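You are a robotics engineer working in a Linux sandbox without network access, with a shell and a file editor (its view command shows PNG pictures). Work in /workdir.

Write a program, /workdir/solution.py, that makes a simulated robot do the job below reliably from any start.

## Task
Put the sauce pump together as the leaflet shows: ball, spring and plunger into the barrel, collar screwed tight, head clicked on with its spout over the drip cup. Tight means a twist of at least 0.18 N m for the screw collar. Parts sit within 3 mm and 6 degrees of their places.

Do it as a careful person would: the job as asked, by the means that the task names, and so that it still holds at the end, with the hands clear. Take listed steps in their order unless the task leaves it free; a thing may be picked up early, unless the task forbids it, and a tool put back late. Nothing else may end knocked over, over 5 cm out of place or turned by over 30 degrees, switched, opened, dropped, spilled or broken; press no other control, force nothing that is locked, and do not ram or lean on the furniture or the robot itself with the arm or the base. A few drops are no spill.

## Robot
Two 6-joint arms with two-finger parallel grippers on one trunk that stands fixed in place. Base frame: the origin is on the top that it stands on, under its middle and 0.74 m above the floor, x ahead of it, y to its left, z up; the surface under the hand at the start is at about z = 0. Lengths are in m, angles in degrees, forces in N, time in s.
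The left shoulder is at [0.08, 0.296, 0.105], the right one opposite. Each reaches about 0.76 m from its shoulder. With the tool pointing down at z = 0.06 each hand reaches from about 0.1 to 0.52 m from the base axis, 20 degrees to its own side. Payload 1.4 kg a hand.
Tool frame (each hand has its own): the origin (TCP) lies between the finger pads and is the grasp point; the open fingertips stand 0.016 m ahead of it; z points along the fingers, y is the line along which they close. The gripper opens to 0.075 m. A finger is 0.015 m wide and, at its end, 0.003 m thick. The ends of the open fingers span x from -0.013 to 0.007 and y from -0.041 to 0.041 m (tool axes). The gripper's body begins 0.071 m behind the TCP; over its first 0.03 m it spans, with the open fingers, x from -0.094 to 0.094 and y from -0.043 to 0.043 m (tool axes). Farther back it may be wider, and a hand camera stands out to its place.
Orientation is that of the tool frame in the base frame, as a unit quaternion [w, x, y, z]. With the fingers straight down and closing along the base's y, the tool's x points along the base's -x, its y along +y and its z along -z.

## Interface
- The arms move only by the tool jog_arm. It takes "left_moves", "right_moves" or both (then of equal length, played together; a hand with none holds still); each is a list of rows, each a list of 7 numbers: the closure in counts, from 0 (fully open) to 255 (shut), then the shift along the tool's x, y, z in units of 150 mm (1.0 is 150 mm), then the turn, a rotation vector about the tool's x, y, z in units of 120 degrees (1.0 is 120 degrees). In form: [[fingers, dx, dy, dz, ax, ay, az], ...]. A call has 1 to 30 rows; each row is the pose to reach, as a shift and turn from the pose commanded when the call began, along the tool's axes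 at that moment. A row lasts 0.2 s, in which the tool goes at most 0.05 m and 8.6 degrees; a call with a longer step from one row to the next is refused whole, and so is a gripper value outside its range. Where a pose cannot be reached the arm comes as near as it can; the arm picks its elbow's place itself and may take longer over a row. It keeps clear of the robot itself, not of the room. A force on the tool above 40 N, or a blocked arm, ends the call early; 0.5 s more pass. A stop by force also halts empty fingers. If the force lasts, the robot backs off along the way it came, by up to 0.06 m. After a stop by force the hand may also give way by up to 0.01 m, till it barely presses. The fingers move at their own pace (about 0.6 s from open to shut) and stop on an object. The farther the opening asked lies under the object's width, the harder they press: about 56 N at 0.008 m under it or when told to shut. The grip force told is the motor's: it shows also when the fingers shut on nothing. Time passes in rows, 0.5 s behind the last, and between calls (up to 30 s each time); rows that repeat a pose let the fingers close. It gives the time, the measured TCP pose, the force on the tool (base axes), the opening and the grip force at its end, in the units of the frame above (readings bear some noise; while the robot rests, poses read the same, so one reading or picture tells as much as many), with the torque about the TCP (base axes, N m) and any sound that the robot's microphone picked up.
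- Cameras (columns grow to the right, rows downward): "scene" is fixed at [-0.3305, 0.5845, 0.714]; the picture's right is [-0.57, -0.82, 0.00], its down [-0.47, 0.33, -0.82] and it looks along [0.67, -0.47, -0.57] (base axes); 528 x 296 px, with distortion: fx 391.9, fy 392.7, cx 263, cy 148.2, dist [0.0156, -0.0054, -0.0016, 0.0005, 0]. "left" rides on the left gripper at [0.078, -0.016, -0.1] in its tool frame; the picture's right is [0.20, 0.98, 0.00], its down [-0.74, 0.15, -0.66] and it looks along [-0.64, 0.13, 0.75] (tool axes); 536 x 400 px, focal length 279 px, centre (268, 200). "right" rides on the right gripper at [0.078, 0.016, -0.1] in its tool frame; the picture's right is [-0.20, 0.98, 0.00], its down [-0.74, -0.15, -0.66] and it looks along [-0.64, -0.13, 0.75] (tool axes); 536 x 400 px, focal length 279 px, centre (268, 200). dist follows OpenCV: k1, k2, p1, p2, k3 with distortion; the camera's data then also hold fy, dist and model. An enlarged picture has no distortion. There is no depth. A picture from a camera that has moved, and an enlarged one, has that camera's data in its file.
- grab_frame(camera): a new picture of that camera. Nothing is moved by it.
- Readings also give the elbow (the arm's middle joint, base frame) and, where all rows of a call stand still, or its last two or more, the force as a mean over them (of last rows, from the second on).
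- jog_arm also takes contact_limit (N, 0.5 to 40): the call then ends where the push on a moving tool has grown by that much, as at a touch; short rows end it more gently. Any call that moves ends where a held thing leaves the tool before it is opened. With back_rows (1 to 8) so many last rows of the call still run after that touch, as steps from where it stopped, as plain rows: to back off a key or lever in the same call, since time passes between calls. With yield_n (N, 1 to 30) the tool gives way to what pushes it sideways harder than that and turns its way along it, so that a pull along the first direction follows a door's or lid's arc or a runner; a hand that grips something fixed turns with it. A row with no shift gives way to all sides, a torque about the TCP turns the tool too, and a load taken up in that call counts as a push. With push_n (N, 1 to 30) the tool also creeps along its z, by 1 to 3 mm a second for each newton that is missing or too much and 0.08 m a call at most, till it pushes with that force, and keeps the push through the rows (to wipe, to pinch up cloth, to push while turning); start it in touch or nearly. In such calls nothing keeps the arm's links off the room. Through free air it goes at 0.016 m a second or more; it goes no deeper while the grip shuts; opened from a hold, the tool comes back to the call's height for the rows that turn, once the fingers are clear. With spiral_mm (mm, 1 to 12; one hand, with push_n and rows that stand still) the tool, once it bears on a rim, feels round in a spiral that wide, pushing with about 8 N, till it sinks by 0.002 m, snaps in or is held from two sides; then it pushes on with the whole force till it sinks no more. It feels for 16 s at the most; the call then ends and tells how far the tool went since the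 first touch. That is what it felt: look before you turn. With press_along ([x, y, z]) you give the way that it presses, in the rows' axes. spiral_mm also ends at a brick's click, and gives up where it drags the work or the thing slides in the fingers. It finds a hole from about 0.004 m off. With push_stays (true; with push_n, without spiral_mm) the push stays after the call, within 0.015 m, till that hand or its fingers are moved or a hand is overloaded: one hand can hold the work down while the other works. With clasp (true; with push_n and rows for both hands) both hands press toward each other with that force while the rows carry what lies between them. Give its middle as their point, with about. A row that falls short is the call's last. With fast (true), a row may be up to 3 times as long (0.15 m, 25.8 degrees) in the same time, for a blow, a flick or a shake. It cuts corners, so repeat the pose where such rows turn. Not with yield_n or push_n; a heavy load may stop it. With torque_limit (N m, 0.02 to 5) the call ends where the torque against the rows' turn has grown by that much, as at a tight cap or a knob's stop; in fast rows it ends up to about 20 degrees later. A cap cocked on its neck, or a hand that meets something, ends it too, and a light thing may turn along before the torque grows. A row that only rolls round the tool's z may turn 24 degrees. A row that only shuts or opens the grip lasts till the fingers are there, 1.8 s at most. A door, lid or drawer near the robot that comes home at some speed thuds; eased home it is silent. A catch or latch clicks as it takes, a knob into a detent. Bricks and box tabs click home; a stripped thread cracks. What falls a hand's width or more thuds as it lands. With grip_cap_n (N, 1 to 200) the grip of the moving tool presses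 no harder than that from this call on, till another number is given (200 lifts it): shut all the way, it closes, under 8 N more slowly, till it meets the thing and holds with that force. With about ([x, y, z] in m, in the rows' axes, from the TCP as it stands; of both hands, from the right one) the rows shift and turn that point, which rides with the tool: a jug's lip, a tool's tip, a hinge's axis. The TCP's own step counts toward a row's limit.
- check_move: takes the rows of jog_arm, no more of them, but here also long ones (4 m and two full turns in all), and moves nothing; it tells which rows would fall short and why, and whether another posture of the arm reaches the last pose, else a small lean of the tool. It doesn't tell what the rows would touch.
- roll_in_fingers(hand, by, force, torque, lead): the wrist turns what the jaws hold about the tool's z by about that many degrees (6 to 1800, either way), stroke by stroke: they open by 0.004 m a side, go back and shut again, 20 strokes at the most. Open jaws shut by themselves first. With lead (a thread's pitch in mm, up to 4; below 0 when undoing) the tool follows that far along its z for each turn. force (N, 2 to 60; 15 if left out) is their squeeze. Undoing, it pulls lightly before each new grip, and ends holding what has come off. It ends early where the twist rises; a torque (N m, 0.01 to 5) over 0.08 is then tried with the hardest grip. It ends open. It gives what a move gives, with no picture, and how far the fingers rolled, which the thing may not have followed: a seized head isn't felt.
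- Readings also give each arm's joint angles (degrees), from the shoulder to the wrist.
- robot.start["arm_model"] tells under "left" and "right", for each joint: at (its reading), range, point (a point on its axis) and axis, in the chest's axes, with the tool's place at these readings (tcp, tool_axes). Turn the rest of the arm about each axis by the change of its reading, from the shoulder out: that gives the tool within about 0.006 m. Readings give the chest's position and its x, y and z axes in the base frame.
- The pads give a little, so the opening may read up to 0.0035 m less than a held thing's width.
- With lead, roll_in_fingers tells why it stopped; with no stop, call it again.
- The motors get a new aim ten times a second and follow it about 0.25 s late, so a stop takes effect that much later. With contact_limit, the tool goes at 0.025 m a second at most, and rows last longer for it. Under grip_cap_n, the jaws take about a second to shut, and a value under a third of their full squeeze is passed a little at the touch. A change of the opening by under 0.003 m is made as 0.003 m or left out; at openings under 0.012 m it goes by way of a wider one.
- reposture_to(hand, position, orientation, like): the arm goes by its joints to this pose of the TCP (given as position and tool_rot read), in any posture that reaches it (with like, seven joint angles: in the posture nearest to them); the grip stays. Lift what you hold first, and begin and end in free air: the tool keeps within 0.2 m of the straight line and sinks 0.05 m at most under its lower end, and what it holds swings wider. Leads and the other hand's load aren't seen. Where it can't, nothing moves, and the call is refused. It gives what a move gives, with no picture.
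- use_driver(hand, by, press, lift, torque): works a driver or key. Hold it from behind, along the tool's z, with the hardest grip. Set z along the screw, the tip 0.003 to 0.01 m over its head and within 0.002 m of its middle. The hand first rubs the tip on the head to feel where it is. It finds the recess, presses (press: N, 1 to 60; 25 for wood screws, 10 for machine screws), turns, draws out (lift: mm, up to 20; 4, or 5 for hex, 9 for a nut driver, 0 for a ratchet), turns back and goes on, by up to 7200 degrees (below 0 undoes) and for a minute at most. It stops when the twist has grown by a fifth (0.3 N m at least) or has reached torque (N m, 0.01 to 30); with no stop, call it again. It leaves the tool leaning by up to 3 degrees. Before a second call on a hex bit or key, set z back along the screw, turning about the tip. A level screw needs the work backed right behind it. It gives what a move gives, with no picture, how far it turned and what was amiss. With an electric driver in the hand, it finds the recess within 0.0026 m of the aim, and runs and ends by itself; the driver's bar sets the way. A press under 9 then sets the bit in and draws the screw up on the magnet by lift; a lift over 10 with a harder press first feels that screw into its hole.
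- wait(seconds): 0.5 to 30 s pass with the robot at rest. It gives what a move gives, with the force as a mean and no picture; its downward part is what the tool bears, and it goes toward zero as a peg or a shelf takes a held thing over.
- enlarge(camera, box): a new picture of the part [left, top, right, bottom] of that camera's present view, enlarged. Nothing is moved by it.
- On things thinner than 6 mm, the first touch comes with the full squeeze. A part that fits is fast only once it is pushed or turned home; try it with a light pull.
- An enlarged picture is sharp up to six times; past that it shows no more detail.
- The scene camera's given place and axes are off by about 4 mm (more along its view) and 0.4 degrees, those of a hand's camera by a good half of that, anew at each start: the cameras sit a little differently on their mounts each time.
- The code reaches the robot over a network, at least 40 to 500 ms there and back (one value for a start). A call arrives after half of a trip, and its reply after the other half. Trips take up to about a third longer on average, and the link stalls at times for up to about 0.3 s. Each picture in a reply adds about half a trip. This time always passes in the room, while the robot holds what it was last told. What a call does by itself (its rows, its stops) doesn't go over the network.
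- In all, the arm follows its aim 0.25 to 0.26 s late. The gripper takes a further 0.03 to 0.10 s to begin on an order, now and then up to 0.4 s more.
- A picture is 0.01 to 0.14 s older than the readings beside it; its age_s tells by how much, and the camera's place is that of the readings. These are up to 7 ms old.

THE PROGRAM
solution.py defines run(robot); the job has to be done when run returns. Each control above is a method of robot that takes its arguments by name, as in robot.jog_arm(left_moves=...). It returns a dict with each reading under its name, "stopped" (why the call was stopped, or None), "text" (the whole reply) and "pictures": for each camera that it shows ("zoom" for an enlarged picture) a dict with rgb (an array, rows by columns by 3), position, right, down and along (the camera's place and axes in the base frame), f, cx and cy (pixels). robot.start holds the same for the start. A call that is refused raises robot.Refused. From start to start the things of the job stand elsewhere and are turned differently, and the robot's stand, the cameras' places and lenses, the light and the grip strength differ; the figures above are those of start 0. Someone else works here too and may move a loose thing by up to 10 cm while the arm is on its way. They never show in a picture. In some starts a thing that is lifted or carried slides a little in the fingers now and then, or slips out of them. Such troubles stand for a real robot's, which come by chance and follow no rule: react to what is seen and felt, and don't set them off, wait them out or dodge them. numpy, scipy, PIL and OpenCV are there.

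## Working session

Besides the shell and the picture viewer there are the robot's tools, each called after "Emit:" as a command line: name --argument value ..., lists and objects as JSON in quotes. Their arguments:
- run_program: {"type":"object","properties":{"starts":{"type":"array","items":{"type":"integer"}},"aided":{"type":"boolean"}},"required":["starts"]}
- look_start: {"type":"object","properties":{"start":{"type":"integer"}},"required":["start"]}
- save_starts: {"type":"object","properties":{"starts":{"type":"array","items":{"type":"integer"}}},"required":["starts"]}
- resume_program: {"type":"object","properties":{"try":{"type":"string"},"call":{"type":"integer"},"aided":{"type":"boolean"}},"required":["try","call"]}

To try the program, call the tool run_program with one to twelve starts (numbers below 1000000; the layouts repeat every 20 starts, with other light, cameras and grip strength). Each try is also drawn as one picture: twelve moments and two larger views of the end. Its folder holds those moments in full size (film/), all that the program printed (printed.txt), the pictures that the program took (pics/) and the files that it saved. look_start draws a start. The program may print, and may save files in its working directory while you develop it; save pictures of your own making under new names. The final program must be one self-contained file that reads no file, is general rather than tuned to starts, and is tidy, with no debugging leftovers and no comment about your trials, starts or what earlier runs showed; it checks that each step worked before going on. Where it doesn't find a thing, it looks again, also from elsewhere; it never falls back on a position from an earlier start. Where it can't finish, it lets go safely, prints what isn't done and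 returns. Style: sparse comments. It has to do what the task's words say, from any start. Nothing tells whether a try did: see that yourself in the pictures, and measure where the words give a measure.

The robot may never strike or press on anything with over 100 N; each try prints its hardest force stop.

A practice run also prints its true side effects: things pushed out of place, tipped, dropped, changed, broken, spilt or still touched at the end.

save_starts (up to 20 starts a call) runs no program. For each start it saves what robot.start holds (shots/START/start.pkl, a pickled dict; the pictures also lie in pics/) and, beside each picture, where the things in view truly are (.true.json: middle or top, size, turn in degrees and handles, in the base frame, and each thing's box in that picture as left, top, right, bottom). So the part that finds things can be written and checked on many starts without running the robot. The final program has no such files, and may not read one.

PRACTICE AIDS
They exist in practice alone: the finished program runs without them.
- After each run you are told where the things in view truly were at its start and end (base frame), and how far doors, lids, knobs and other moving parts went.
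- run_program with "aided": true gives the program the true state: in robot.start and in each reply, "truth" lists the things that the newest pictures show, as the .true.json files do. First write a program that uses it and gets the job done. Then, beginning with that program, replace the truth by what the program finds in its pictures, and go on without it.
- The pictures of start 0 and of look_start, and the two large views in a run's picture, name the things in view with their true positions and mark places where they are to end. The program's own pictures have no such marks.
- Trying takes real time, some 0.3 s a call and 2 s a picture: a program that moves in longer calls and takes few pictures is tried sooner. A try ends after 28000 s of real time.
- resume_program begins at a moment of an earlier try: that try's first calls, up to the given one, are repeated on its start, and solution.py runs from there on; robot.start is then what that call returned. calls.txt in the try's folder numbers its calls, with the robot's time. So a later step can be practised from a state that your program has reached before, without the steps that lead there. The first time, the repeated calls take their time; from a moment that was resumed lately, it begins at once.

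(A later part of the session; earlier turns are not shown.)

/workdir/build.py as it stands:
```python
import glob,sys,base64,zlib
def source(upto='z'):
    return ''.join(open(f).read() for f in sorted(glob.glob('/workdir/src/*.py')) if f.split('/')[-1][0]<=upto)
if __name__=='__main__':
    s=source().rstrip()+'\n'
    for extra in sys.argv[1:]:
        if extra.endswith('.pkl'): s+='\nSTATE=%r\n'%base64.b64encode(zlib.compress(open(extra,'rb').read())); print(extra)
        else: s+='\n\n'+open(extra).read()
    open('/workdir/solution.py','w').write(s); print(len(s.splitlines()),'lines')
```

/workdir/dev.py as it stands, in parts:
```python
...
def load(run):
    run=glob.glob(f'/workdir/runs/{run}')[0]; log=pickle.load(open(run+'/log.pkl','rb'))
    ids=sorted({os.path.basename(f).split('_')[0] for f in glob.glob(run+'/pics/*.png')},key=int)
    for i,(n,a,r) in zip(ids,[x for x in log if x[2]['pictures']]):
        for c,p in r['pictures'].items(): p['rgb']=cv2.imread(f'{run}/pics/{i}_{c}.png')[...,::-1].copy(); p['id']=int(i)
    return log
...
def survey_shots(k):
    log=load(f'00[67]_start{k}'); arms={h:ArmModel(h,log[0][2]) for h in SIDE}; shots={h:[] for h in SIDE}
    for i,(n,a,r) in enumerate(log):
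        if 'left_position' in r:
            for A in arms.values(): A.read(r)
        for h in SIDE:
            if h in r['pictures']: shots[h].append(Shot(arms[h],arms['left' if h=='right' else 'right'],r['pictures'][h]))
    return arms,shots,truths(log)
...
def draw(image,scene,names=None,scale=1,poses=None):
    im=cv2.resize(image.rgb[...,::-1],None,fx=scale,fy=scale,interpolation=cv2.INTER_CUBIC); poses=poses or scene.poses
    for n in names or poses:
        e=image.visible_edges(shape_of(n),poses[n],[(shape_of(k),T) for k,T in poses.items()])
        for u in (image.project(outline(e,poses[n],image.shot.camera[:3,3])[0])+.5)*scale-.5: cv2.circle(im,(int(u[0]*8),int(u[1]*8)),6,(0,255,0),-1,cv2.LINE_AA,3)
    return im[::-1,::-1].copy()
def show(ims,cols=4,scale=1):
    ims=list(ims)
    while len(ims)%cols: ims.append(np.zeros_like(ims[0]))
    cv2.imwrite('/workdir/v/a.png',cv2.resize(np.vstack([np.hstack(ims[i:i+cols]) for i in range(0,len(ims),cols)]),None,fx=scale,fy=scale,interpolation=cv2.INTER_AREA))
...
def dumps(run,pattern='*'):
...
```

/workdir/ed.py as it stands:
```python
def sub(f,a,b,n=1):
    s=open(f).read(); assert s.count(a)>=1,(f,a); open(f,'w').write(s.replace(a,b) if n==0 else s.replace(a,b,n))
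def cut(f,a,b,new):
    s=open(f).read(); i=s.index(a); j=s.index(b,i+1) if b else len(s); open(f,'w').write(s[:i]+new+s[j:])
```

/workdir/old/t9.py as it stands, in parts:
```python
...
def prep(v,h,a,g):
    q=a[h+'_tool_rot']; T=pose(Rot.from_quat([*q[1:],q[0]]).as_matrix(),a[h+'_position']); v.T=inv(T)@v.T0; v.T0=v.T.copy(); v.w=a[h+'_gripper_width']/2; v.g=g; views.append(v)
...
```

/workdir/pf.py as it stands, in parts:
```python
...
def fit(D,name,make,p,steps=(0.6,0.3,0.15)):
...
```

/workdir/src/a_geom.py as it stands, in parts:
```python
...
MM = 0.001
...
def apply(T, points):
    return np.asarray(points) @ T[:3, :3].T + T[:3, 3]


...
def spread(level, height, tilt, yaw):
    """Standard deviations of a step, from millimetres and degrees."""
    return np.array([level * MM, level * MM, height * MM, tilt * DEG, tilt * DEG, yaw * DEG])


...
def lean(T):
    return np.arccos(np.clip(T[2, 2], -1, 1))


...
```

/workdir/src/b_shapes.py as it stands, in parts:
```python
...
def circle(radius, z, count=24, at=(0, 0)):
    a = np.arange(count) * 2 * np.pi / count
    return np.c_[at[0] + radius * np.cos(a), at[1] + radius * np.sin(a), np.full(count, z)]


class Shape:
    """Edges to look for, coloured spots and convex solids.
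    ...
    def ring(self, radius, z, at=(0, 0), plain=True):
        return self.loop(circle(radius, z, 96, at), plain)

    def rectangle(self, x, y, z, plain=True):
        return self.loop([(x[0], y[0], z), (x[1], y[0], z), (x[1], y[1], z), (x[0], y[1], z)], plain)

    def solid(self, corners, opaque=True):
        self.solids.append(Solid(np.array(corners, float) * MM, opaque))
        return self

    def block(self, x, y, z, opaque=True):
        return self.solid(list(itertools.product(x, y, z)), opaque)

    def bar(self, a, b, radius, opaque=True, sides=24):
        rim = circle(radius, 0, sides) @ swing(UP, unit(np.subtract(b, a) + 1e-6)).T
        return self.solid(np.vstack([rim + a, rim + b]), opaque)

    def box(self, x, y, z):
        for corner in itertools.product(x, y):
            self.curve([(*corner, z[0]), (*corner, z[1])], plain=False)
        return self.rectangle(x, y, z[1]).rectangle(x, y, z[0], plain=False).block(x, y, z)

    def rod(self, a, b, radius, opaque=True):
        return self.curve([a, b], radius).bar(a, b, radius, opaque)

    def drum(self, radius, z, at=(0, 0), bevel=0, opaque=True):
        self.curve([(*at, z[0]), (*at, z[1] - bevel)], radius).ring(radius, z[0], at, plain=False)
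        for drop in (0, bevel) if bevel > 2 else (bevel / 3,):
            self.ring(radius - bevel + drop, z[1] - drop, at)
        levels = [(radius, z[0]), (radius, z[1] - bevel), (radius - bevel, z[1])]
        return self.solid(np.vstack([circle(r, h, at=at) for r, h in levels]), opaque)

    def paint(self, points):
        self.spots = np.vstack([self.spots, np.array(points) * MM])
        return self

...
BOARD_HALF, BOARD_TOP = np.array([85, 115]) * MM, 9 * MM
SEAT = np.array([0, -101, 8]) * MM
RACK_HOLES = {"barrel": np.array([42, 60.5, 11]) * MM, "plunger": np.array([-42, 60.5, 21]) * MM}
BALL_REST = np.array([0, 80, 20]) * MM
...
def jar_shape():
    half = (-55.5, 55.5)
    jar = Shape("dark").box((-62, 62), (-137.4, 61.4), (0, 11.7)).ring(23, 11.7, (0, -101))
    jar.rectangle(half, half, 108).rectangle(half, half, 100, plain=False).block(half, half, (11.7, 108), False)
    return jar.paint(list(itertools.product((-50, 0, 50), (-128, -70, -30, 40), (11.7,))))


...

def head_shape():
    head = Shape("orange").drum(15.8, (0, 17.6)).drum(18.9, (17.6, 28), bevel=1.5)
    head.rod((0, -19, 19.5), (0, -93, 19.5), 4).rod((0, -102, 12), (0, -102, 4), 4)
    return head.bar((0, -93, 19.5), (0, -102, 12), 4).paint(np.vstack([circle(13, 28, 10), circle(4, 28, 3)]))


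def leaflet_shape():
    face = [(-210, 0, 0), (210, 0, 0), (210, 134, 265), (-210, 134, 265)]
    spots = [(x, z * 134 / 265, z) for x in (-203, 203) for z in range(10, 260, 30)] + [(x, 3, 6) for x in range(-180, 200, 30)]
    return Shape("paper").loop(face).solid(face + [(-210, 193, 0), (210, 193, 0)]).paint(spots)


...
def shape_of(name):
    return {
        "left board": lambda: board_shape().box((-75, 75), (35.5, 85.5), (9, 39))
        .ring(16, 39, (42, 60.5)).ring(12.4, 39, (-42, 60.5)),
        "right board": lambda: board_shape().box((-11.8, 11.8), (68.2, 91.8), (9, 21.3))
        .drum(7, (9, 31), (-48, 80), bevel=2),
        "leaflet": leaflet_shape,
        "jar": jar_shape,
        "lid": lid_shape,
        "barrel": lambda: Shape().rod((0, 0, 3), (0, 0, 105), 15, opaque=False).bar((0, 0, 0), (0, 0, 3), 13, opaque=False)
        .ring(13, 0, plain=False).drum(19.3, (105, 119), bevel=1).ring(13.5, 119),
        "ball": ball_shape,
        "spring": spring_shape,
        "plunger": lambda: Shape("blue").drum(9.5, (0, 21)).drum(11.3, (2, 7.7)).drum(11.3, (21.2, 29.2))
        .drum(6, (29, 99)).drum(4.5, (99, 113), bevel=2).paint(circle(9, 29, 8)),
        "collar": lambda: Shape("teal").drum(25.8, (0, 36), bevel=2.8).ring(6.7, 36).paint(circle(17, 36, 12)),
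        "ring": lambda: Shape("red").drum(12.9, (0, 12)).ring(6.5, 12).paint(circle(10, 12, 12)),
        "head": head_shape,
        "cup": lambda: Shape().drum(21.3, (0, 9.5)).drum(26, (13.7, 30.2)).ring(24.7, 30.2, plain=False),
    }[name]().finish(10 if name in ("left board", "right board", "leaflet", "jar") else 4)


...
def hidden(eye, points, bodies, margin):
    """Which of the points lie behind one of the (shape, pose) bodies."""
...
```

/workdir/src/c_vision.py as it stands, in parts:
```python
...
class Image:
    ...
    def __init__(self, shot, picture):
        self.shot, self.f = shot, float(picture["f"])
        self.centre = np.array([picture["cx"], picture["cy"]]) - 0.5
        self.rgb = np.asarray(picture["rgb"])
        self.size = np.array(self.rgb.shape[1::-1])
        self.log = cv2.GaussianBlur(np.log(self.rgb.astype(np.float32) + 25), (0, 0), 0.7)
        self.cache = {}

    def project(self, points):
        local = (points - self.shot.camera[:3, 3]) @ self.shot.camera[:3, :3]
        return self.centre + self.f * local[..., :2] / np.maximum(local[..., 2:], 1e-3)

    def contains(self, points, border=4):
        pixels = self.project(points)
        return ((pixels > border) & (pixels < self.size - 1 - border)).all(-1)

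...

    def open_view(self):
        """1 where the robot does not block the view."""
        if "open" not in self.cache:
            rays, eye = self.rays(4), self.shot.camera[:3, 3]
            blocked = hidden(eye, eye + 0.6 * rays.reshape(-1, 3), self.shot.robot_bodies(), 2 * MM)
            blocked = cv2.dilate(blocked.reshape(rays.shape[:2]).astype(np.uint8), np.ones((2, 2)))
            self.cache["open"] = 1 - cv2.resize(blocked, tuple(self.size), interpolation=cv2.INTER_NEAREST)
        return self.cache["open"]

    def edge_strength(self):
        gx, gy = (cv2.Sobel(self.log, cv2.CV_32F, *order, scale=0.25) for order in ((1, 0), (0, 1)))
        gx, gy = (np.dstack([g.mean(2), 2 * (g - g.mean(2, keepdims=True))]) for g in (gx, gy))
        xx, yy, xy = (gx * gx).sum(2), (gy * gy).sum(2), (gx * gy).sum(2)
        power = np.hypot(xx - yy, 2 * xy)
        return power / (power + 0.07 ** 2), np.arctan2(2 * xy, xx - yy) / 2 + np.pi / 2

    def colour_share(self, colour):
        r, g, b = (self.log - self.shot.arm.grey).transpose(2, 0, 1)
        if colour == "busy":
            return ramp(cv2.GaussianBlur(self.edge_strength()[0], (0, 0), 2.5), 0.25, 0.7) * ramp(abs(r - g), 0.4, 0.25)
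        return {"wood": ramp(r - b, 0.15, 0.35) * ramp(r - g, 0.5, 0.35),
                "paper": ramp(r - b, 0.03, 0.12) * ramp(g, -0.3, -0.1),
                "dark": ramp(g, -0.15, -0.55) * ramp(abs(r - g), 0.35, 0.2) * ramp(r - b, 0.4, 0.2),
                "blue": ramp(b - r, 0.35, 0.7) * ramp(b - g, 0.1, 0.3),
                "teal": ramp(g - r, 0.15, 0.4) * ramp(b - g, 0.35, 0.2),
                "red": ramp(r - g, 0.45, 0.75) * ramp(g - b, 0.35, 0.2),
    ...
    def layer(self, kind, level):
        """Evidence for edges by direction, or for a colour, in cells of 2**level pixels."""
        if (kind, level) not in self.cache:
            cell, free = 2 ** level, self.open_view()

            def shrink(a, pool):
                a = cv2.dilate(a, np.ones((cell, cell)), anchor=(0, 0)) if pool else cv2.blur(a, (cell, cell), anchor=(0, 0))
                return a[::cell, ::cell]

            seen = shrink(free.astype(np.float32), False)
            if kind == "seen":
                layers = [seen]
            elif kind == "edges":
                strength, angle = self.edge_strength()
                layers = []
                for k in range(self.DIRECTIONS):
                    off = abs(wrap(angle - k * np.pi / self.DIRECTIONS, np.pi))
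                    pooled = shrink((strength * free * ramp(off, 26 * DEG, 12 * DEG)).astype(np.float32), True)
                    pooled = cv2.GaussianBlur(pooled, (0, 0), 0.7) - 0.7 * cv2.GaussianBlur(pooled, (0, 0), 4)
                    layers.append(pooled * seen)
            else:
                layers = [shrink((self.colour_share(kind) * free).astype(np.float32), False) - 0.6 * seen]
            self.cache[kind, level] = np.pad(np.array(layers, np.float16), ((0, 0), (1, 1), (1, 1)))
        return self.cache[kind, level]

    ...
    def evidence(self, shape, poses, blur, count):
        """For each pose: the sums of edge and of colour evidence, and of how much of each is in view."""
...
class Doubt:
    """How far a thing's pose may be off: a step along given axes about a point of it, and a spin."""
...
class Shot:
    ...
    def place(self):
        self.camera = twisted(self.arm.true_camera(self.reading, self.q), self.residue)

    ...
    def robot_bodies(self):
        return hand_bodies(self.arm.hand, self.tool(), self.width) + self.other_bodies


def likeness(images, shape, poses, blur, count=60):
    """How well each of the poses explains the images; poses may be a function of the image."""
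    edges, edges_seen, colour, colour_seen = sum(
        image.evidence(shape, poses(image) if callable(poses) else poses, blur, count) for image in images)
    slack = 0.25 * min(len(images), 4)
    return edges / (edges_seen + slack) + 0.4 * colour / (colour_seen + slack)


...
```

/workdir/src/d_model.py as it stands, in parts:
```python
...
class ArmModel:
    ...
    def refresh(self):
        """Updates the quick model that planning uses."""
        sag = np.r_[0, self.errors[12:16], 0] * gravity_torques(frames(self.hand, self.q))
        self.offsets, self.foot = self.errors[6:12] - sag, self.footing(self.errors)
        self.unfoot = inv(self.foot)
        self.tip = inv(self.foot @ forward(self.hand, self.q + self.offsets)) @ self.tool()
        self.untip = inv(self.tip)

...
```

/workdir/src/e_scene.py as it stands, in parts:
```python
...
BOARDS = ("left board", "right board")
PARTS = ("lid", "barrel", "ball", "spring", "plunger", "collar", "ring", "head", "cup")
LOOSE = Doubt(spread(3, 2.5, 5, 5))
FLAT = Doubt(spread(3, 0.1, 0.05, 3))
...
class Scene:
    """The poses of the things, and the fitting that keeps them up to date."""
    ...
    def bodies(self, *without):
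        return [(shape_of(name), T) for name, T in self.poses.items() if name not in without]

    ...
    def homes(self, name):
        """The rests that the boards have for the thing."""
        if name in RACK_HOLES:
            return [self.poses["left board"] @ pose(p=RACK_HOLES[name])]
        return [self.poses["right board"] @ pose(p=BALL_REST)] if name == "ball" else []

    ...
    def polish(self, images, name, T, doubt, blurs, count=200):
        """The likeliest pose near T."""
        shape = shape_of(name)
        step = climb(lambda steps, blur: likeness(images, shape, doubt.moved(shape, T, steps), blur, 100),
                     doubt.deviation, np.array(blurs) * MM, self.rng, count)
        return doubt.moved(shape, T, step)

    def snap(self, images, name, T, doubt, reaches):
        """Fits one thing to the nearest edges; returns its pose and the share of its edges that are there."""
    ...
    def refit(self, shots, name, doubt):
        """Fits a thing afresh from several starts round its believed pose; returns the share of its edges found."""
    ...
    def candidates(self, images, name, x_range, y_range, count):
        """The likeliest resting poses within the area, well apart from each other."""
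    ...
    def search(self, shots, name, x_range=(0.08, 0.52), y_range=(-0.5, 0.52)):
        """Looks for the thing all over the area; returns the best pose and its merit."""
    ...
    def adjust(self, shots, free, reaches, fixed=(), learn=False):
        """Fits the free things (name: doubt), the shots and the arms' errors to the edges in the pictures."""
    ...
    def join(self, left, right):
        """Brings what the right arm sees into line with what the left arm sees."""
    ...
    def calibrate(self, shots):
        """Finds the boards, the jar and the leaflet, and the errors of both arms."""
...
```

View /workdir/v/a.png

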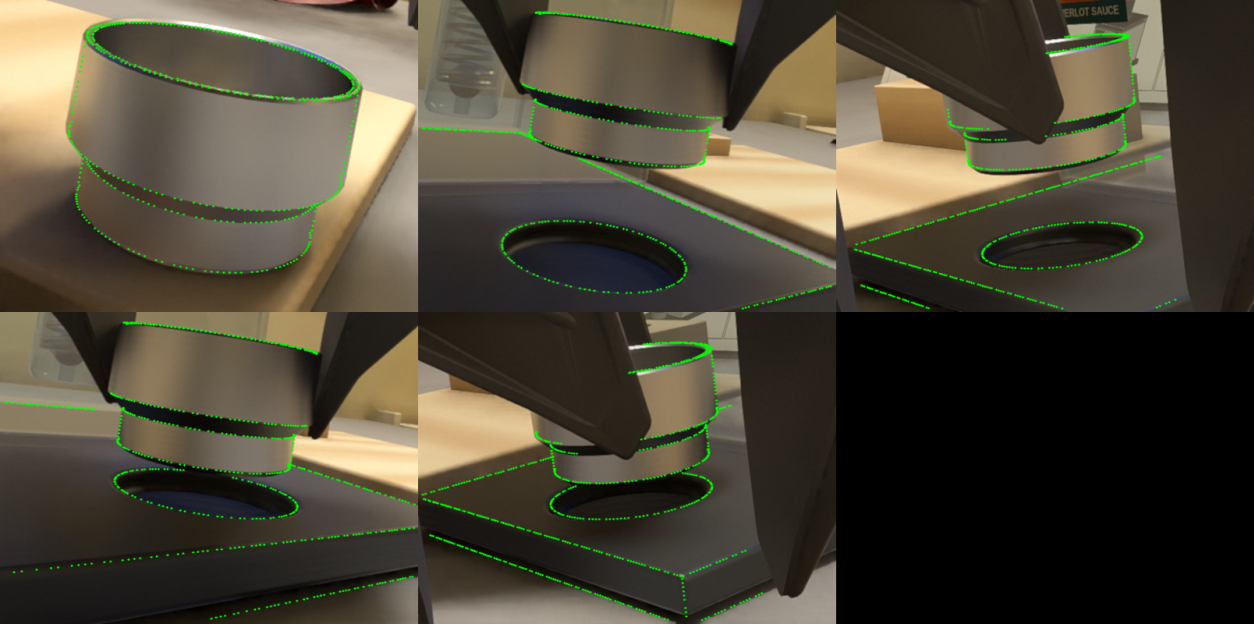

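```bash
cd /workdir; python3 - <<'E'
from ed import *
sub('src/b_shapes.py','"cup": lambda: Shape().drum(21.3, (0, 9.5)).drum(26, (13.7, 30.2)).ring(24.7, 30.2, plain=False),','"cup": cup_shape,')
sub('src/b_shapes.py','def leaflet_shape','''def cup_shape():
    cup = Shape().drum(22, (1.6, 9.7)).drum(25.6, (13.3, 30.5)).ring(24.5, 30.5, plain=False)
    return cup.solid(np.vstack([circle(22, 9.7), circle(25.6, 13.3)])).solid(np.vstack([circle(20.4, 0), circle(22, 1.6)]))


def leaflet_shape''')
E
cat > u22.py <<'E'
from pf import *
D=list(dumps('018_start9','*cup'))[1:]
for d in D: d.scene.refit(d.shots,'cup',d.doubt)
def make(r,y,x0,y0,y1,z,x):
    half = (-55.5, 55.5)
    jar = Shape("dark").box((-x0, x0), (-y0, y1), (0, z)).ring(r, z, (x, -y))
    return jar.rectangle(half, half, 108).rectangle(half, half, 100, plain=False).block(half, half, (11.7, 108), False)
fit(D,'jar',make,dict(r=23,y=101,x0=62,y0=137.4,y1=61.4,z=11.7,x=0),(0.5,0.25))
D=list(dumps('018_start9','*head'))
for d in D: d.scene.refit(d.shots,'head',d.doubt)
def make(r0,z1,r1,z2,b,s0,s1,L,rs,L2,t0,t1):
    head = Shape("orange").drum(r0, (0, z1)).drum(r1, (z1, z2), bevel=b)
    head.rod((0, -19, s0), (0, -L, s1), rs).rod((0, -L2, t1), (0, -L2, t0), rs)
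    return head.bar((0, -L, s1), (0, -L2, t1), rs)
fit(D,'head',make,dict(r0=15.8,z1=17.6,r1=18.9,z2=28,b=1.5,s0=19.5,s1=19.5,L=93,rs=4,L2=102,t0=4,t1=12))
show([draw(i,d.scene,['head']) for d in D for i in d.images[1::2]],3,0.78)
E
time python3 u22.py
```

```text
start 1231.6386800741745
0.5 1286 {'r': 23, 'y': 101.5, 'x0': 61.5, 'y0': 137.4, 'y1': 60.9, 'z': 11.7, 'x': 0}
0.25 1285 {'r': 23, 'y': 101.5, 'x0': 61.5, 'y0': 137.4, 'y1': 60.65, 'z': 11.7, 'x': 0}
018_start9/refit0585_cup.pkl [ 1.96 -0.15  0.61] [ 1.96 -0.15  0.61]
018_start9/refit0594_cup.pkl [ 0.94 -0.2   0.72] [ 0.94 -0.2   0.72]
start 989.9163172722614
0.6 1312 {'r0': 15.8, 'z1': 17.6, 'r1': 18.9, 'z2': 27.4, 'b': 2.1, 's0': 19.5, 's1': 18.9, 'L': 92.4, 'rs': 4.6, 'L2': 102, 't0': 2.8, 't1': 12}
0.3 1316 {'r0': 15.8, 'z1': 17.3, 'r1': 18.9, 'z2': 27.4, 'b': 2.1, 's0': 19.5, 's1': 18.6, 'L': 92.1, 'rs': 4.6, 'L2': 102.3, 't0': 2.8, 't1': 12}
0.15 1356 {'r0': 15.65, 'z1': 17.45, 'r1': 18.9, 'z2': 27.4, 'b': 2.1, 's0': 19.35, 's1': 18.75, 'L': 92.1, 'rs': 4.45, 'L2': 102.45, 't0': 2.8, 't1': 11.85}
018_start9/refit0493_head.pkl [ 1.34 -0.84  1.47] [1.22 0.59 0.42]
018_start9/refit0508_head.pkl [ 2.61 -0.73  1.32] [1.03 0.42 0.42]
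018_start9/refit0517_head.pkl [ 2.88 -0.    0.99] [0.77 0.49 0.41]
real	0m39.652s
user	0m39.328s
sys	0m0.301s
```

View /workdir/v/a.png

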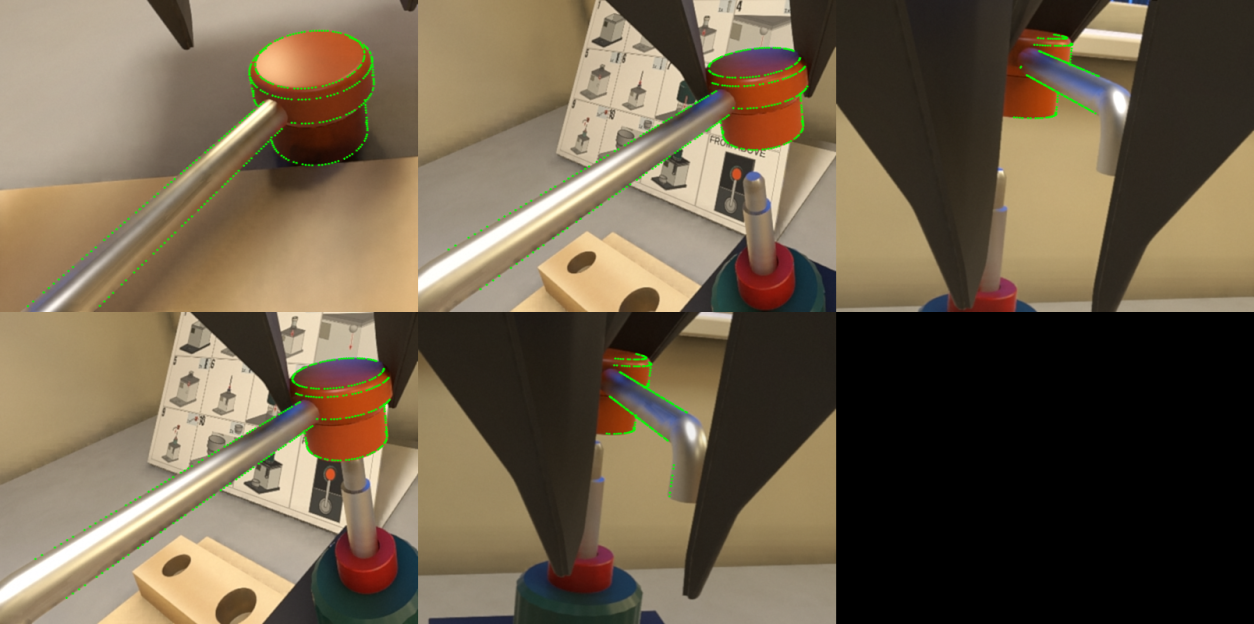

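```bash
cd /workdir; python3 - <<'E'
from ed import *
cut('src/b_shapes.py','def head_shape','def cup_shape','''def head_shape():
    head = Shape("orange").drum(15.7, (0, 17.5)).drum(18.9, (17.5, 27.4), bevel=2.1)
    head.rod((0, -19, 19.3), (0, -92, 18.8), 4.5).rod((0, -102, 12), (0, -102, 3), 4.5)
    return head.bar((0, -92, 18.8), (0, -102, 12), 4.5).paint(np.vstack([circle(13, 27, 10), circle(4, 27, 3)]))


''')
sub('src/b_shapes.py','box((-62, 62), (-137.4, 61.4), (0, 11.7)).ring(23, 11.7, (0, -101))','box((-61.7, 61.7), (-137.4, 61.1), (0, 11.7)).ring(23, 11.7, (0, -101.3))')
sub('src/b_shapes.py','SEAT = np.array([0, -101, 8]) * MM\n','')
E
cat u2.py; nproc; free -g; cat v/truth.txt | head -30
```

```text
from dev import *
from multiprocessing import Pool
def one(k):
    t0=time.time(); arms,shots,t=survey_shots(k); S=Scene(); al=shots['left']+shots['right']; S.calibrate(al); t1=time.time()-t0; m={}
    for n in ('lid','plunger','collar','head','ring','ball','barrel','cup','spring'):
        yr=(-0.0,.52) if n in('lid','plunger','barrel') else (-.5,.15)
        S.poses[n],m[n]=S.search(al,n,y_range=yr) if n not in('plunger','ball') else S.polish([s.images[0] for s in al],n,S.homes(n)[0],spread(2,1,2,2),(3,2,1.5))
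    t2=time.time()-t0
    S.adjust(al,{n:LOOSE if n in PARTS else FLAT for n in S.poses if n!='leaflet'},(2,1.5,1,1))
    S.adjust(al,{'leaflet':FLAT},(4,3,2))
    ns=['jar','left board','right board']; A=np.array([apply(S.poses[n],shape_of(n).middle) for n in ns]); B=np.array([t[n]['centre'] for n in ns])
    a,b=A-A.mean(0),B-B.mean(0); th=np.arctan2((a[:,0]*b[:,1]-a[:,1]*b[:,0]).sum(),(a[:,:2]*b[:,:2]).sum()); G=pose(rz(th),(B.mean(0)-rz(th)@A.mean(0))*[1,1,0])
    out=f'{k} g {(A.mean(0)-B.mean(0))[:2]*1000} {np.degrees(th):.1f}|'
    for n in S.poses:
        if n not in t: continue
        T=G@S.poses[n]; d=(apply(T,shape_of(n).middle)-t[n]['centre'])*1000; dt=np.degrees(lean(T))-t[n]['tilt']
        if norm(d)>(2.2 if n!='leaflet' else 12) or abs(dt)>2.5 or S.support[n][0]<.45: out+=f" {n[:4]} {norm(d):.1f}"+(f"/{dt:.0f}d" if abs(dt)>2.5 else '')+(f" m{m[n]:.2f}" if n in m else '')+f" s{S.support[n][0]:.1f}"
    pickle.dump((S.poses,{h:(A.errors,A.mount,A.grey) for h,A in arms.items()},[s.residue for s in al]),open(f'v/fit{k}.pkl','wb'))
    return out
if __name__=='__main__':
    for o in Pool(2).imap(one,map(int,sys.argv[1:])): print(o,flush=True)
2
               total        used        free      shared  buff/cache   available
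Mem:               3           0           3           0           0           3
Swap:              0           0           0
== 0 [-0.3305  0.5845  0.714 ] 391.9 (296, 528, 3) [0.3832, 0.2222, 0.1394] [0.3973, -0.2951, 0.119] 279.4 [-0.0003, 0.0002, 0.105]
    sauce pump jar       [0.219, 0.043, 0.054] [0.125, 0.2, 0.108] -82.0 0 [0.0, 0.108]
    square pump lid      [0.259, 0.253, 0.026] [0.114, 0.114, 0.034] -89.0 0 [0.009, 0.043]
    pump barrel          [0.416, 0.245, 0.069] [0.039, 0.037, 0.119] -85.0 0 [0.009, 0.128]
    valve ball           [0.395, -0.14, 0.027] [0.014, 0.014, 0.014] -90.0 0 [0.02, 0.034]
    pump spring          [0.428, -0.012, 0.011] [0.023, 0.022, 0.06] -10.0 90 [-0.003, 0.025]
    pump plunger         [0.366, 0.298, 0.078] [0.023, 0.023, 0.113] -89.0 0 [0.021, 0.134]
    portion ring         [0.413, -0.224, 0.015] [0.026, 0.025, 0.012] -140.0 0 [0.009, 0.021]
    drip cup             [0.243, -0.1, 0.024] [0.052, 0.049, 0.03] -90.0 0 [0.009, 0.039]
    screw collar         [0.32, -0.098, 0.027] [0.053, 0.05, 0.036] -90.0 0 [0.009, 0.045]
    spout head           [0.259, -0.214, 0.016] [0.038, 0.127, 0.028] 140.0 2 [0.0, 0.033]
    left pump board      [0.307, 0.254, 0.02] [0.17, 0.23, 0.039] -89.0 0 [0.0, 0.039]
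    sauce pump leaflet   [0.567, 0.309, 0.133] [0.42, 0.193, 0.265] -88.0 0 [0.0, 0.265]
    right pump board     [0.315, -0.14, 0.016] [0.17, 0.23, 0.031] -90.0 0 [0.0, 0.031]
    napkin               [0.399, -0.529, 0.021] None None None None
== 1 [-0.4168 -0.7395  0.8852] 391.9 (296, 528, 3) [0.3955, 0.2955, 0.113] [0.3977, -0.295, 0.1191] 279.4 [-0.0001, -0.0001, 0.1049]
    sauce pump jar       [0.28, -0.059, 0.054] [0.125, 0.2, 0.108] -97.0 0 [0.0, 0.108]
    square pump lid      [0.195, 0.163, 0.026] [0.114, 0.114, 0.034] -9.0 0 [0.009, 0.043]
    pump barrel          [0.41, 0.295, 0.017] [0.039, 0.037, 0.119] -171.0 88 [-0.01, 0.043]
    valve ball           [0.395, -0.25, 0.027] [0.014, 0.014, 0.014] -95.0 0 [0.02, 0.034]
    pump spring          [0.462, -0.239, 0.011] [0.023, 0.022, 0.06] 80.0 90 [-0.003, 0.025]
    pump plunger         [0.36, 0.182, 0.078] [0.023, 0.023, 0.113] -89.0 0 [0.021, 0.134]
    portion ring         [0.422, -0.337, 0.012] [0.026, 0.025, 0.012] 6.0 35 [-0.003, 0.027]
    drip cup             [0.197, -0.185, 0.022] [0.052, 0.049, 0.03] -175.0 24 [-0.004, 0.048]
    screw collar         [0.312, -0.22, 0.027] [0.053, 0.05, 0.036] 90.0 0 [0.009, 0.045]
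    spout head           [0.287, -0.286, 0.022] [0.038, 0.127, 0.028] -95.0 3 [0.004, 0.039]
    right pump board     [0.315, -0.243, 0.016] [0.17, 0.23, 0.031] -95.0 0 [0.0, 0.031]
    left pump board      [0.3, 0.139, 0.02] [0.17, 0.23, 0.039] -89.0 0 [0.0, 0.039]
    sauce pump leaflet   [0.585, 0.181, 0.133] [0.42, 0.193, 0.265] -93.0 0 [0.0, 0.265]
    napkin               [0.399, -0.629, 0.021] None None None None
```

```bash
cd /workdir; cat > u2.py <<'E'
from dev import *
from multiprocessing import Pool
def state(k):
    arms,shots,t=survey_shots(k); al=shots['left']+shots['right']; S=Scene(); S.poses,E,res=pickle.load(open(f'v/fit{k}.pkl','rb'))
    for h,A in arms.items(): A.errors,A.mount,A.grey=E[h]; A.refresh()
    for s,r in zip(al,res): s.residue=r; s.place()
    return S,al,t
def off(T,n,t): return norm(apply(T,shape_of(n).middle)-t[n]['centre'])*1000+abs(min(np.degrees(lean(T)),180-np.degrees(lean(T)))-t[n]['tilt'])/3
def one(k):
    S,al,t=state(k); ims=[s.images[0] for s in al]; out=f'{k:2}'
    S.poses.pop('barrel'); S.poses.pop('spring')
    for n in ('barrel','spring'):
        if n not in t: continue
        t0=time.time(); doubt=Doubt(spread(3,2.5,6,5),90 if n=='spring' else .01)
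        C=S.homes(n)+S.candidates(ims,n,(.08,.52),(0,.52) if n=='barrel' else (-.5,.15),12); R=[]
        for i,T in enumerate(C):
            T=S.polish(ims,n,T,doubt,(5,4,3,2,2,1.5)); m=likeness(ims,shape_of(n),T[None],1.5*MM,400)[0]; T,s=S.snap(ims,n,T,doubt,(2,1.5,1)); R.append((off(T,n,t)<9,s,m,i))
        g=max([r for r in R if r[0]],default=(0,0,0,-1)); b=[r for r in R if not r[0]]
        out+=f' | {n} t{t[n]["tilt"]:2} #{g[3]:2} s {g[1]:.2f}/{max(r[1] for r in b):.2f} m {g[2]:.2f}/{max(r[2] for r in b):.2f} {time.time()-t0:.0f}s'
    return out
if __name__=='__main__':
    for o in Pool(2).imap(one,map(int,sys.argv[1:])): print(o,flush=True)
E
time python3 u2.py $(seq 0 19)
```

```text
 0 | barrel t 0 # 2 s 0.58/0.39 m 0.28/0.25 6s | spring t90 # 3 s 0.40/0.37 m 0.19/0.18 6s
 1 | barrel t88 # 4 s 0.39/0.38 m 0.21/0.14 7s | spring t90 # 1 s 0.41/0.40 m 0.21/0.24 5s
 2 | barrel t 0 # 2 s 0.67/0.37 m 0.32/0.18 6s | spring t 0 # 0 s 0.55/0.41 m 0.36/0.24 6s
 3 | barrel t 0 # 0 s 0.48/0.35 m 0.22/0.13 7s | spring t90 # 0 s 0.43/0.40 m 0.21/0.22 6s
 4 | barrel t 0 # 1 s 0.49/0.38 m 0.30/0.19 7s | spring t90 # 3 s 0.43/0.42 m 0.20/0.21 5s
 5 | barrel t88 #-1 s 0.00/0.54 m 0.00/0.24 6s | spring t 0 # 0 s 0.42/0.35 m 0.24/0.21 6s
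 6 | barrel t88 # 1 s 0.64/0.48 m 0.25/0.23 6s | spring t 0 # 0 s 0.44/0.32 m 0.21/0.15 6s
 7 | barrel t 0 #-1 s 0.00/0.50 m 0.00/0.27 6s | spring t 0 # 1 s 0.40/0.38 m 0.25/0.27 5s
 8 | barrel t88 #-1 s 0.00/0.32 m 0.00/0.22 7s | spring t 0 # 0 s 0.46/0.40 m 0.29/0.26 6s
 9 | barrel t 0 #-1 s 0.00/0.33 m 0.00/0.19 7s | spring t 0 # 0 s 0.49/0.33 m 0.37/0.21 6s
10 | barrel t21 # 2 s 0.44/0.30 m 0.22/0.20 7s | spring t 0 # 0 s 0.47/0.41 m 0.29/0.26 6s
11 | barrel t 0 # 1 s 0.47/0.31 m 0.26/0.15 6s | spring t 0 #11 s 0.51/0.37 m 0.31/0.23 6s
12 | barrel t 0 #-1 s 0.00/0.43 m 0.00/0.22 6s | spring t 0 # 0 s 0.47/0.45 m 0.28/0.27 6s
13 | barrel t 0 # 0 s 0.61/0.39 m 0.30/0.19 6s | spring t 0 # 0 s 0.53/0.36 m 0.37/0.19 6s
14 | barrel t 0 #-1 s 0.00/0.33 m 0.00/0.16 6s | spring t90 # 0 s 0.43/0.40 m 0.22/0.21 6s
15 | barrel t88 #10 s 0.39/0.36 m 0.17/0.21 6s | spring t 0 #-1 s 0.00/0.34 m 0.00/0.20 5s
16 | barrel t22 # 1 s 0.58/0.45 m 0.35/0.23 6s | spring t 0 # 0 s 0.49/0.36 m 0.37/0.22 5s
17 | barrel t 0 # 0 s 0.47/0.41 m 0.30/0.23 7s | spring t90 # 0 s 0.44/0.43 m 0.22/0.20 5s
18 | barrel t 0 # 0 s 0.35/0.29 m 0.22/0.14 7s | spring t90 # 0 s 0.45/0.40 m 0.22/0.20 5s
19 | barrel t 0 # 5 s 0.65/0.38 m 0.29/0.16 7s | spring t 0 # 0 s 0.46/0.37 m 0.29/0.20 5s
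real	2m2.894s
user	4m0.700s
sys	0m0.704s
```

```bash
cd /workdir; python3 - <<'E'
from ed import *
cut('src/c_vision.py','    def open_view','    def edge_strength','''    def open_view(self):
        """1 where the robot does not block the view."""
        if self.open is None:
            rays, eye = self.rays(4), self.shot.camera[:3, 3]
            blocked = hidden(eye, eye + 0.6 * rays.reshape(-1, 3), self.shot.robot_bodies(), 2 * MM)
            blocked = cv2.dilate(blocked.reshape(rays.shape[:2]).astype(np.uint8), np.ones((2, 2)))
            self.open = 1 - cv2.resize(blocked, tuple(self.size), interpolation=cv2.INTER_NEAREST)
        return self.open

    def ignore(self, bodies):
        """Leaves what these bodies explain out of the evidence. Of flat solids that is only the rim."""
        self.cache, self.unexplained = {}, np.ones(self.size[::-1], np.uint8)
        for shape, T in bodies:
            for solid in shape.solids:
                points = apply(T, solid.corners)
                if apply(inv(self.shot.camera), points)[:, 2].min() > 0.01:
                    hull = cv2.convexHull(self.project(points).astype(np.int32))
                    cv2.polylines(self.unexplained, [hull], True, 0, 4)
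                    if points[:, 2].max() > 13 * MM:
                        cv2.fillConvexPoly(self.unexplained, hull, 0)
                    else:
                        top = points[points[:, 2] > points[:, 2].mean()]
                        cv2.polylines(self.unexplained, [cv2.convexHull(self.project(top).astype(np.int32))], True, 0, 4)

''')
sub('src/c_vision.py','        self.cache = {}\n','        self.cache, self.open, self.unexplained = {}, None, 1\n')
sub('src/c_vision.py','cell, free = 2 ** level, self.open_view()','cell, free = 2 ** level, self.open_view() * self.unexplained')
sub('u2.py','''def one(k):''','''def prep(k):
    arms,shots,t=survey_shots(k); S=Scene(); al=shots['left']+shots['right']; S.calibrate(al); ims=[s.images[0] for s in al]
    for n in ('lid','plunger','collar','head','ring','ball','cup'):
        S.poses[n]=S.search(al,n,y_range=(0,.52) if n=='lid' else (-.5,.15))[0] if n not in('plunger','ball') else S.polish(ims,n,S.homes(n)[0],Doubt(spread(2,1,2,2)),(3,2,1.5))
    S.adjust(al,{n:LOOSE if n in PARTS else FLAT for n in S.poses if n!='leaflet'},(2,1.5,1,1)); S.adjust(al,{'leaflet':FLAT},(4,3,2))
    pickle.dump((S.poses,{h:(A.errors,A.mount,A.grey) for h,A in arms.items()},[s.residue for s in al]),open(f'v/fit{k}.pkl','wb'))
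    b=bias(S,t); return f'{k:2} '+' '.join(f"{n[:4]} {S.support[n][0]:.2f}"+(f"!{off(S.poses[n],n,t,b):.0f}" if n in t and off(S.poses[n],n,t,b)>5 else '') for n in S.poses)
def bias(S,t): return np.mean([apply(S.poses[n],shape_of(n).middle)-t[n]['centre'] for n in ('jar',*BOARDS)],0)
def one(k):''')
sub('u2.py',"def off(T,n,t): return norm(apply(T,shape_of(n).middle)-t[n]['centre'])","def off(T,n,t,b): return norm(apply(T,shape_of(n).middle)-t[n]['centre']-b)")
sub('u2.py',"    S.poses.pop('barrel'); S.poses.pop('spring')\n","    for im in ims: im.ignore(S.bodies())\n")
sub('u2.py',"off(T,n,t)<9","off(T,n,t,bias(S,t))<9")
sub('u2.py',"imap(one,map(int,sys.argv[1:]))","imap(eval(sys.argv[1]),map(int,sys.argv[2:]))")
E
time python3 u2.py prep $(seq 0 19); python3 u2.py one $(seq 0 19)
```

```text
 0 left 0.83 righ 0.83 jar 0.77 leaf 0.89!6 lid 0.76 plun 0.81 coll 0.60 head 0.63 ring 0.71 ball 0.55 cup 0.62
 1 left 0.87 righ 0.83 jar 0.85 leaf 0.87!7 lid 0.79 plun 0.87 coll 0.71 head 0.66 ring 0.77 ball 0.58 cup 0.62
 2 left 0.91 righ 0.87 jar 0.85 leaf 0.87!6 lid 0.78 plun 0.80 coll 0.82 head 0.78 ring 0.89 ball 0.60 cup 0.74
 3 left 0.82 righ 0.81 jar 0.82 leaf 0.83!6 lid 0.78 plun 0.81 coll 0.71 head 0.64 ring 0.70 ball 0.59 cup 0.57
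 4 left 0.82 righ 0.81 jar 0.79 leaf 0.88 lid 0.77 plun 0.81 coll 0.66 head 0.59 ring 0.70 ball 0.72 cup 0.58
 5 left 0.89 righ 0.82 jar 0.84 leaf 0.93 lid 0.76 plun 0.84 coll 0.67 head 0.56 ring 0.79 ball 0.60 cup 0.65
 6 left 0.87 righ 0.85 jar 0.80 leaf 0.93 lid 0.78 plun 0.86 coll 0.72 head 0.69 ring 0.79 ball 0.63 cup 0.67
 7 left 0.85 righ 0.83 jar 0.76 leaf 0.89 lid 0.76 plun 0.81 coll 0.62 head 0.60 ring 0.78 ball 0.58 cup 0.67
 8 left 0.89 righ 0.81 jar 0.82 leaf 0.89!6 lid 0.76 plun 0.85 coll 0.67 head 0.66!6 ring 0.73 ball 0.62 cup 0.73
 9 left 0.80 righ 0.80 jar 0.83 leaf 0.86 lid 0.80 plun 0.77 coll 0.62 head 0.70 ring 0.63 ball 0.43 cup 0.56
10 left 0.86 righ 0.83 jar 0.76 leaf 0.88 lid 0.72 plun 0.83 coll 0.74 head 0.65 ring 0.84 ball 0.57 cup 0.54
11 left 0.87 righ 0.78 jar 0.80 leaf 0.82 lid 0.81 plun 0.87 coll 0.64 head 0.68 ring 0.80 ball 0.62 cup 0.71
12 left 0.83 righ 0.85 jar 0.80 leaf 0.92 lid 0.78 plun 0.87 coll 0.79 head 0.77 ring 0.77 ball 0.66 cup 0.52
13 left 0.85 righ 0.85 jar 0.84 leaf 0.82 lid 0.74 plun 0.84 coll 0.73 head 0.62 ring 0.72 ball 0.64 cup 0.69
14 left 0.90 righ 0.86 jar 0.81 leaf 0.92 lid 0.75 plun 0.85 coll 0.76 head 0.65 ring 0.90 ball 0.67 cup 0.67
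15 left 0.88 righ 0.88 jar 0.79 leaf 0.84!7 lid 0.72 plun 0.86 coll 0.71 head 0.64 ring 0.74 ball 0.65 cup 0.60
16 left 0.85 righ 0.83 jar 0.79 leaf 0.82 lid 0.73 plun 0.80 coll 0.75 head 0.61 ring 0.85 ball 0.69 cup 0.69
17 left 0.82 righ 0.86 jar 0.82 leaf 0.80!82 lid 0.80 plun 0.83 coll 0.69 head 0.59 ring 0.76 ball 0.55 cup 0.60
18 left 0.76 righ 0.88 jar 0.84 leaf 0.88 lid 0.79 plun 0.85 coll 0.78 head 0.67 ring 0.84 ball 0.50 cup 0.71
19 left 0.89 righ 0.84 jar 0.85 leaf 0.76 lid 0.79 plun 0.85 coll 0.70 head 0.61 ring 0.84 ball 0.72 cup 0.54
 0 | barrel t 0 #-1 s 0.00/0.31 m 0.00/0.15 7s | spring t90 # 0 s 0.42/0.38 m 0.21/0.20 6s
 1 | barrel t88 # 1 s 0.64/0.50 m 0.26/0.25 7s | spring t90 # 1 s 0.47/0.43 m 0.24/0.28 5s
 2 | barrel t 0 # 5 s 0.44/0.38 m 0.17/0.16 6s | spring t 0 # 0 s 0.57/0.42 m 0.37/0.26 7s
 3 | barrel t 0 # 0 s 0.39/0.30 m 0.21/0.16 7s | spring t90 # 0 s 0.43/0.41 m 0.24/0.23 6s
 4 | barrel t 0 # 1 s 0.44/0.27 m 0.29/0.14 6s | spring t90 # 1 s 0.45/0.43 m 0.20/0.21 5s
 5 | barrel t88 # 3 s 0.30/0.69 m 0.14/0.22 6s | spring t 0 # 0 s 0.50/0.37 m 0.27/0.20 5s
 6 | barrel t88 # 1 s 0.71/0.53 m 0.27/0.26 6s | spring t 0 # 0 s 0.46/0.43 m 0.26/0.24 6s
 7 | barrel t 0 # 0 s 0.53/0.34 m 0.25/0.15 7s | spring t 0 # 0 s 0.44/0.43 m 0.31/0.31 5s
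 8 | barrel t88 # 2 s 0.39/0.45 m 0.20/0.26 6s | spring t 0 # 0 s 0.49/0.34 m 0.36/0.24 6s
 9 | barrel t 0 #-1 s 0.00/0.54 m 0.00/0.25 6s | spring t 0 # 0 s 0.49/0.32 m 0.38/0.23 6s
10 | barrel t21 # 4 s 0.50/0.27 m 0.24/0.10 7s | spring t 0 # 0 s 0.49/0.32 m 0.31/0.14 5s
11 | barrel t 0 # 1 s 0.47/0.35 m 0.20/0.19 6s | spring t 0 # 0 s 0.49/0.36 m 0.34/0.23 6s
12 | barrel t 0 #-1 s 0.00/0.57 m 0.00/0.27 6s | spring t 0 # 0 s 0.47/0.45 m 0.29/0.29 5s
13 | barrel t 0 # 0 s 0.64/0.28 m 0.26/0.15 6s | spring t 0 # 0 s 0.53/0.36 m 0.37/0.21 5s
14 | barrel t 0 #-1 s 0.00/0.34 m 0.00/0.19 6s | spring t90 # 2 s 0.50/0.46 m 0.26/0.26 5s
15 | barrel t88 # 3 s 0.52/0.61 m 0.18/0.20 6s | spring t 0 # 1 s 0.49/0.35 m 0.25/0.18 5s
16 | barrel t22 # 1 s 0.60/0.29 m 0.35/0.16 6s | spring t 0 # 0 s 0.50/0.45 m 0.36/0.31 4s
17 | barrel t 0 # 0 s 0.55/0.30 m 0.30/0.12 6s | spring t90 # 1 s 0.46/0.40 m 0.22/0.20 5s
18 | barrel t 0 # 0 s 0.58/0.26 m 0.24/0.08 6s | spring t90 # 0 s 0.45/0.43 m 0.24/0.23 5s
19 | barrel t 0 # 2 s 0.52/0.31 m 0.22/0.12 7s | spring t 0 # 0 s 0.44/0.40 m 0.27/0.23 5s
real	4m25.330s
user	8m42.833s
sys	0m1.515s
```

```bash
cd /workdir; cat > u23.py <<'E'
from u2 import *
out=[]
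for k in map(int,sys.argv[2:]):
    S,al,t=state(k); n=sys.argv[1]; c=np.array(t[n]['centre'])+bias(S,t); ims=[s.images[0] for s in al]
    ims=[i for i in ims if i.contains(c[None],50)[0] and not hidden(i.shot.camera[:3,3],c[None],i.shot.robot_bodies(),0.01)[0]]
    ims.sort(key=lambda i:norm(i.shot.camera[:3,3]-c)); row=[]
    for i in ims[:5]:
        u=i.project(c); row.append(cv2.resize(cv2.getRectSubPix(i.rgb[...,::-1].copy(),(160,160),tuple(u)),(250,250),interpolation=cv2.INTER_CUBIC)[::-1,::-1])
    print(k,len(ims),t[n]['centre'],t[n]['yaw'])
    out+=row+[np.zeros((250,250,3),np.uint8)]*(5-len(row))
show(out,5)
E
python3 u23.py barrel 5 8 0 9
```

```text
5 2 [0.355, 0.387, 0.017] 173.0
8 3 [0.401, 0.29, 0.017] 10.0
0 4 [0.416, 0.245, 0.069] -85.0
9 3 [0.365, 0.21, 0.069] -161.0
```

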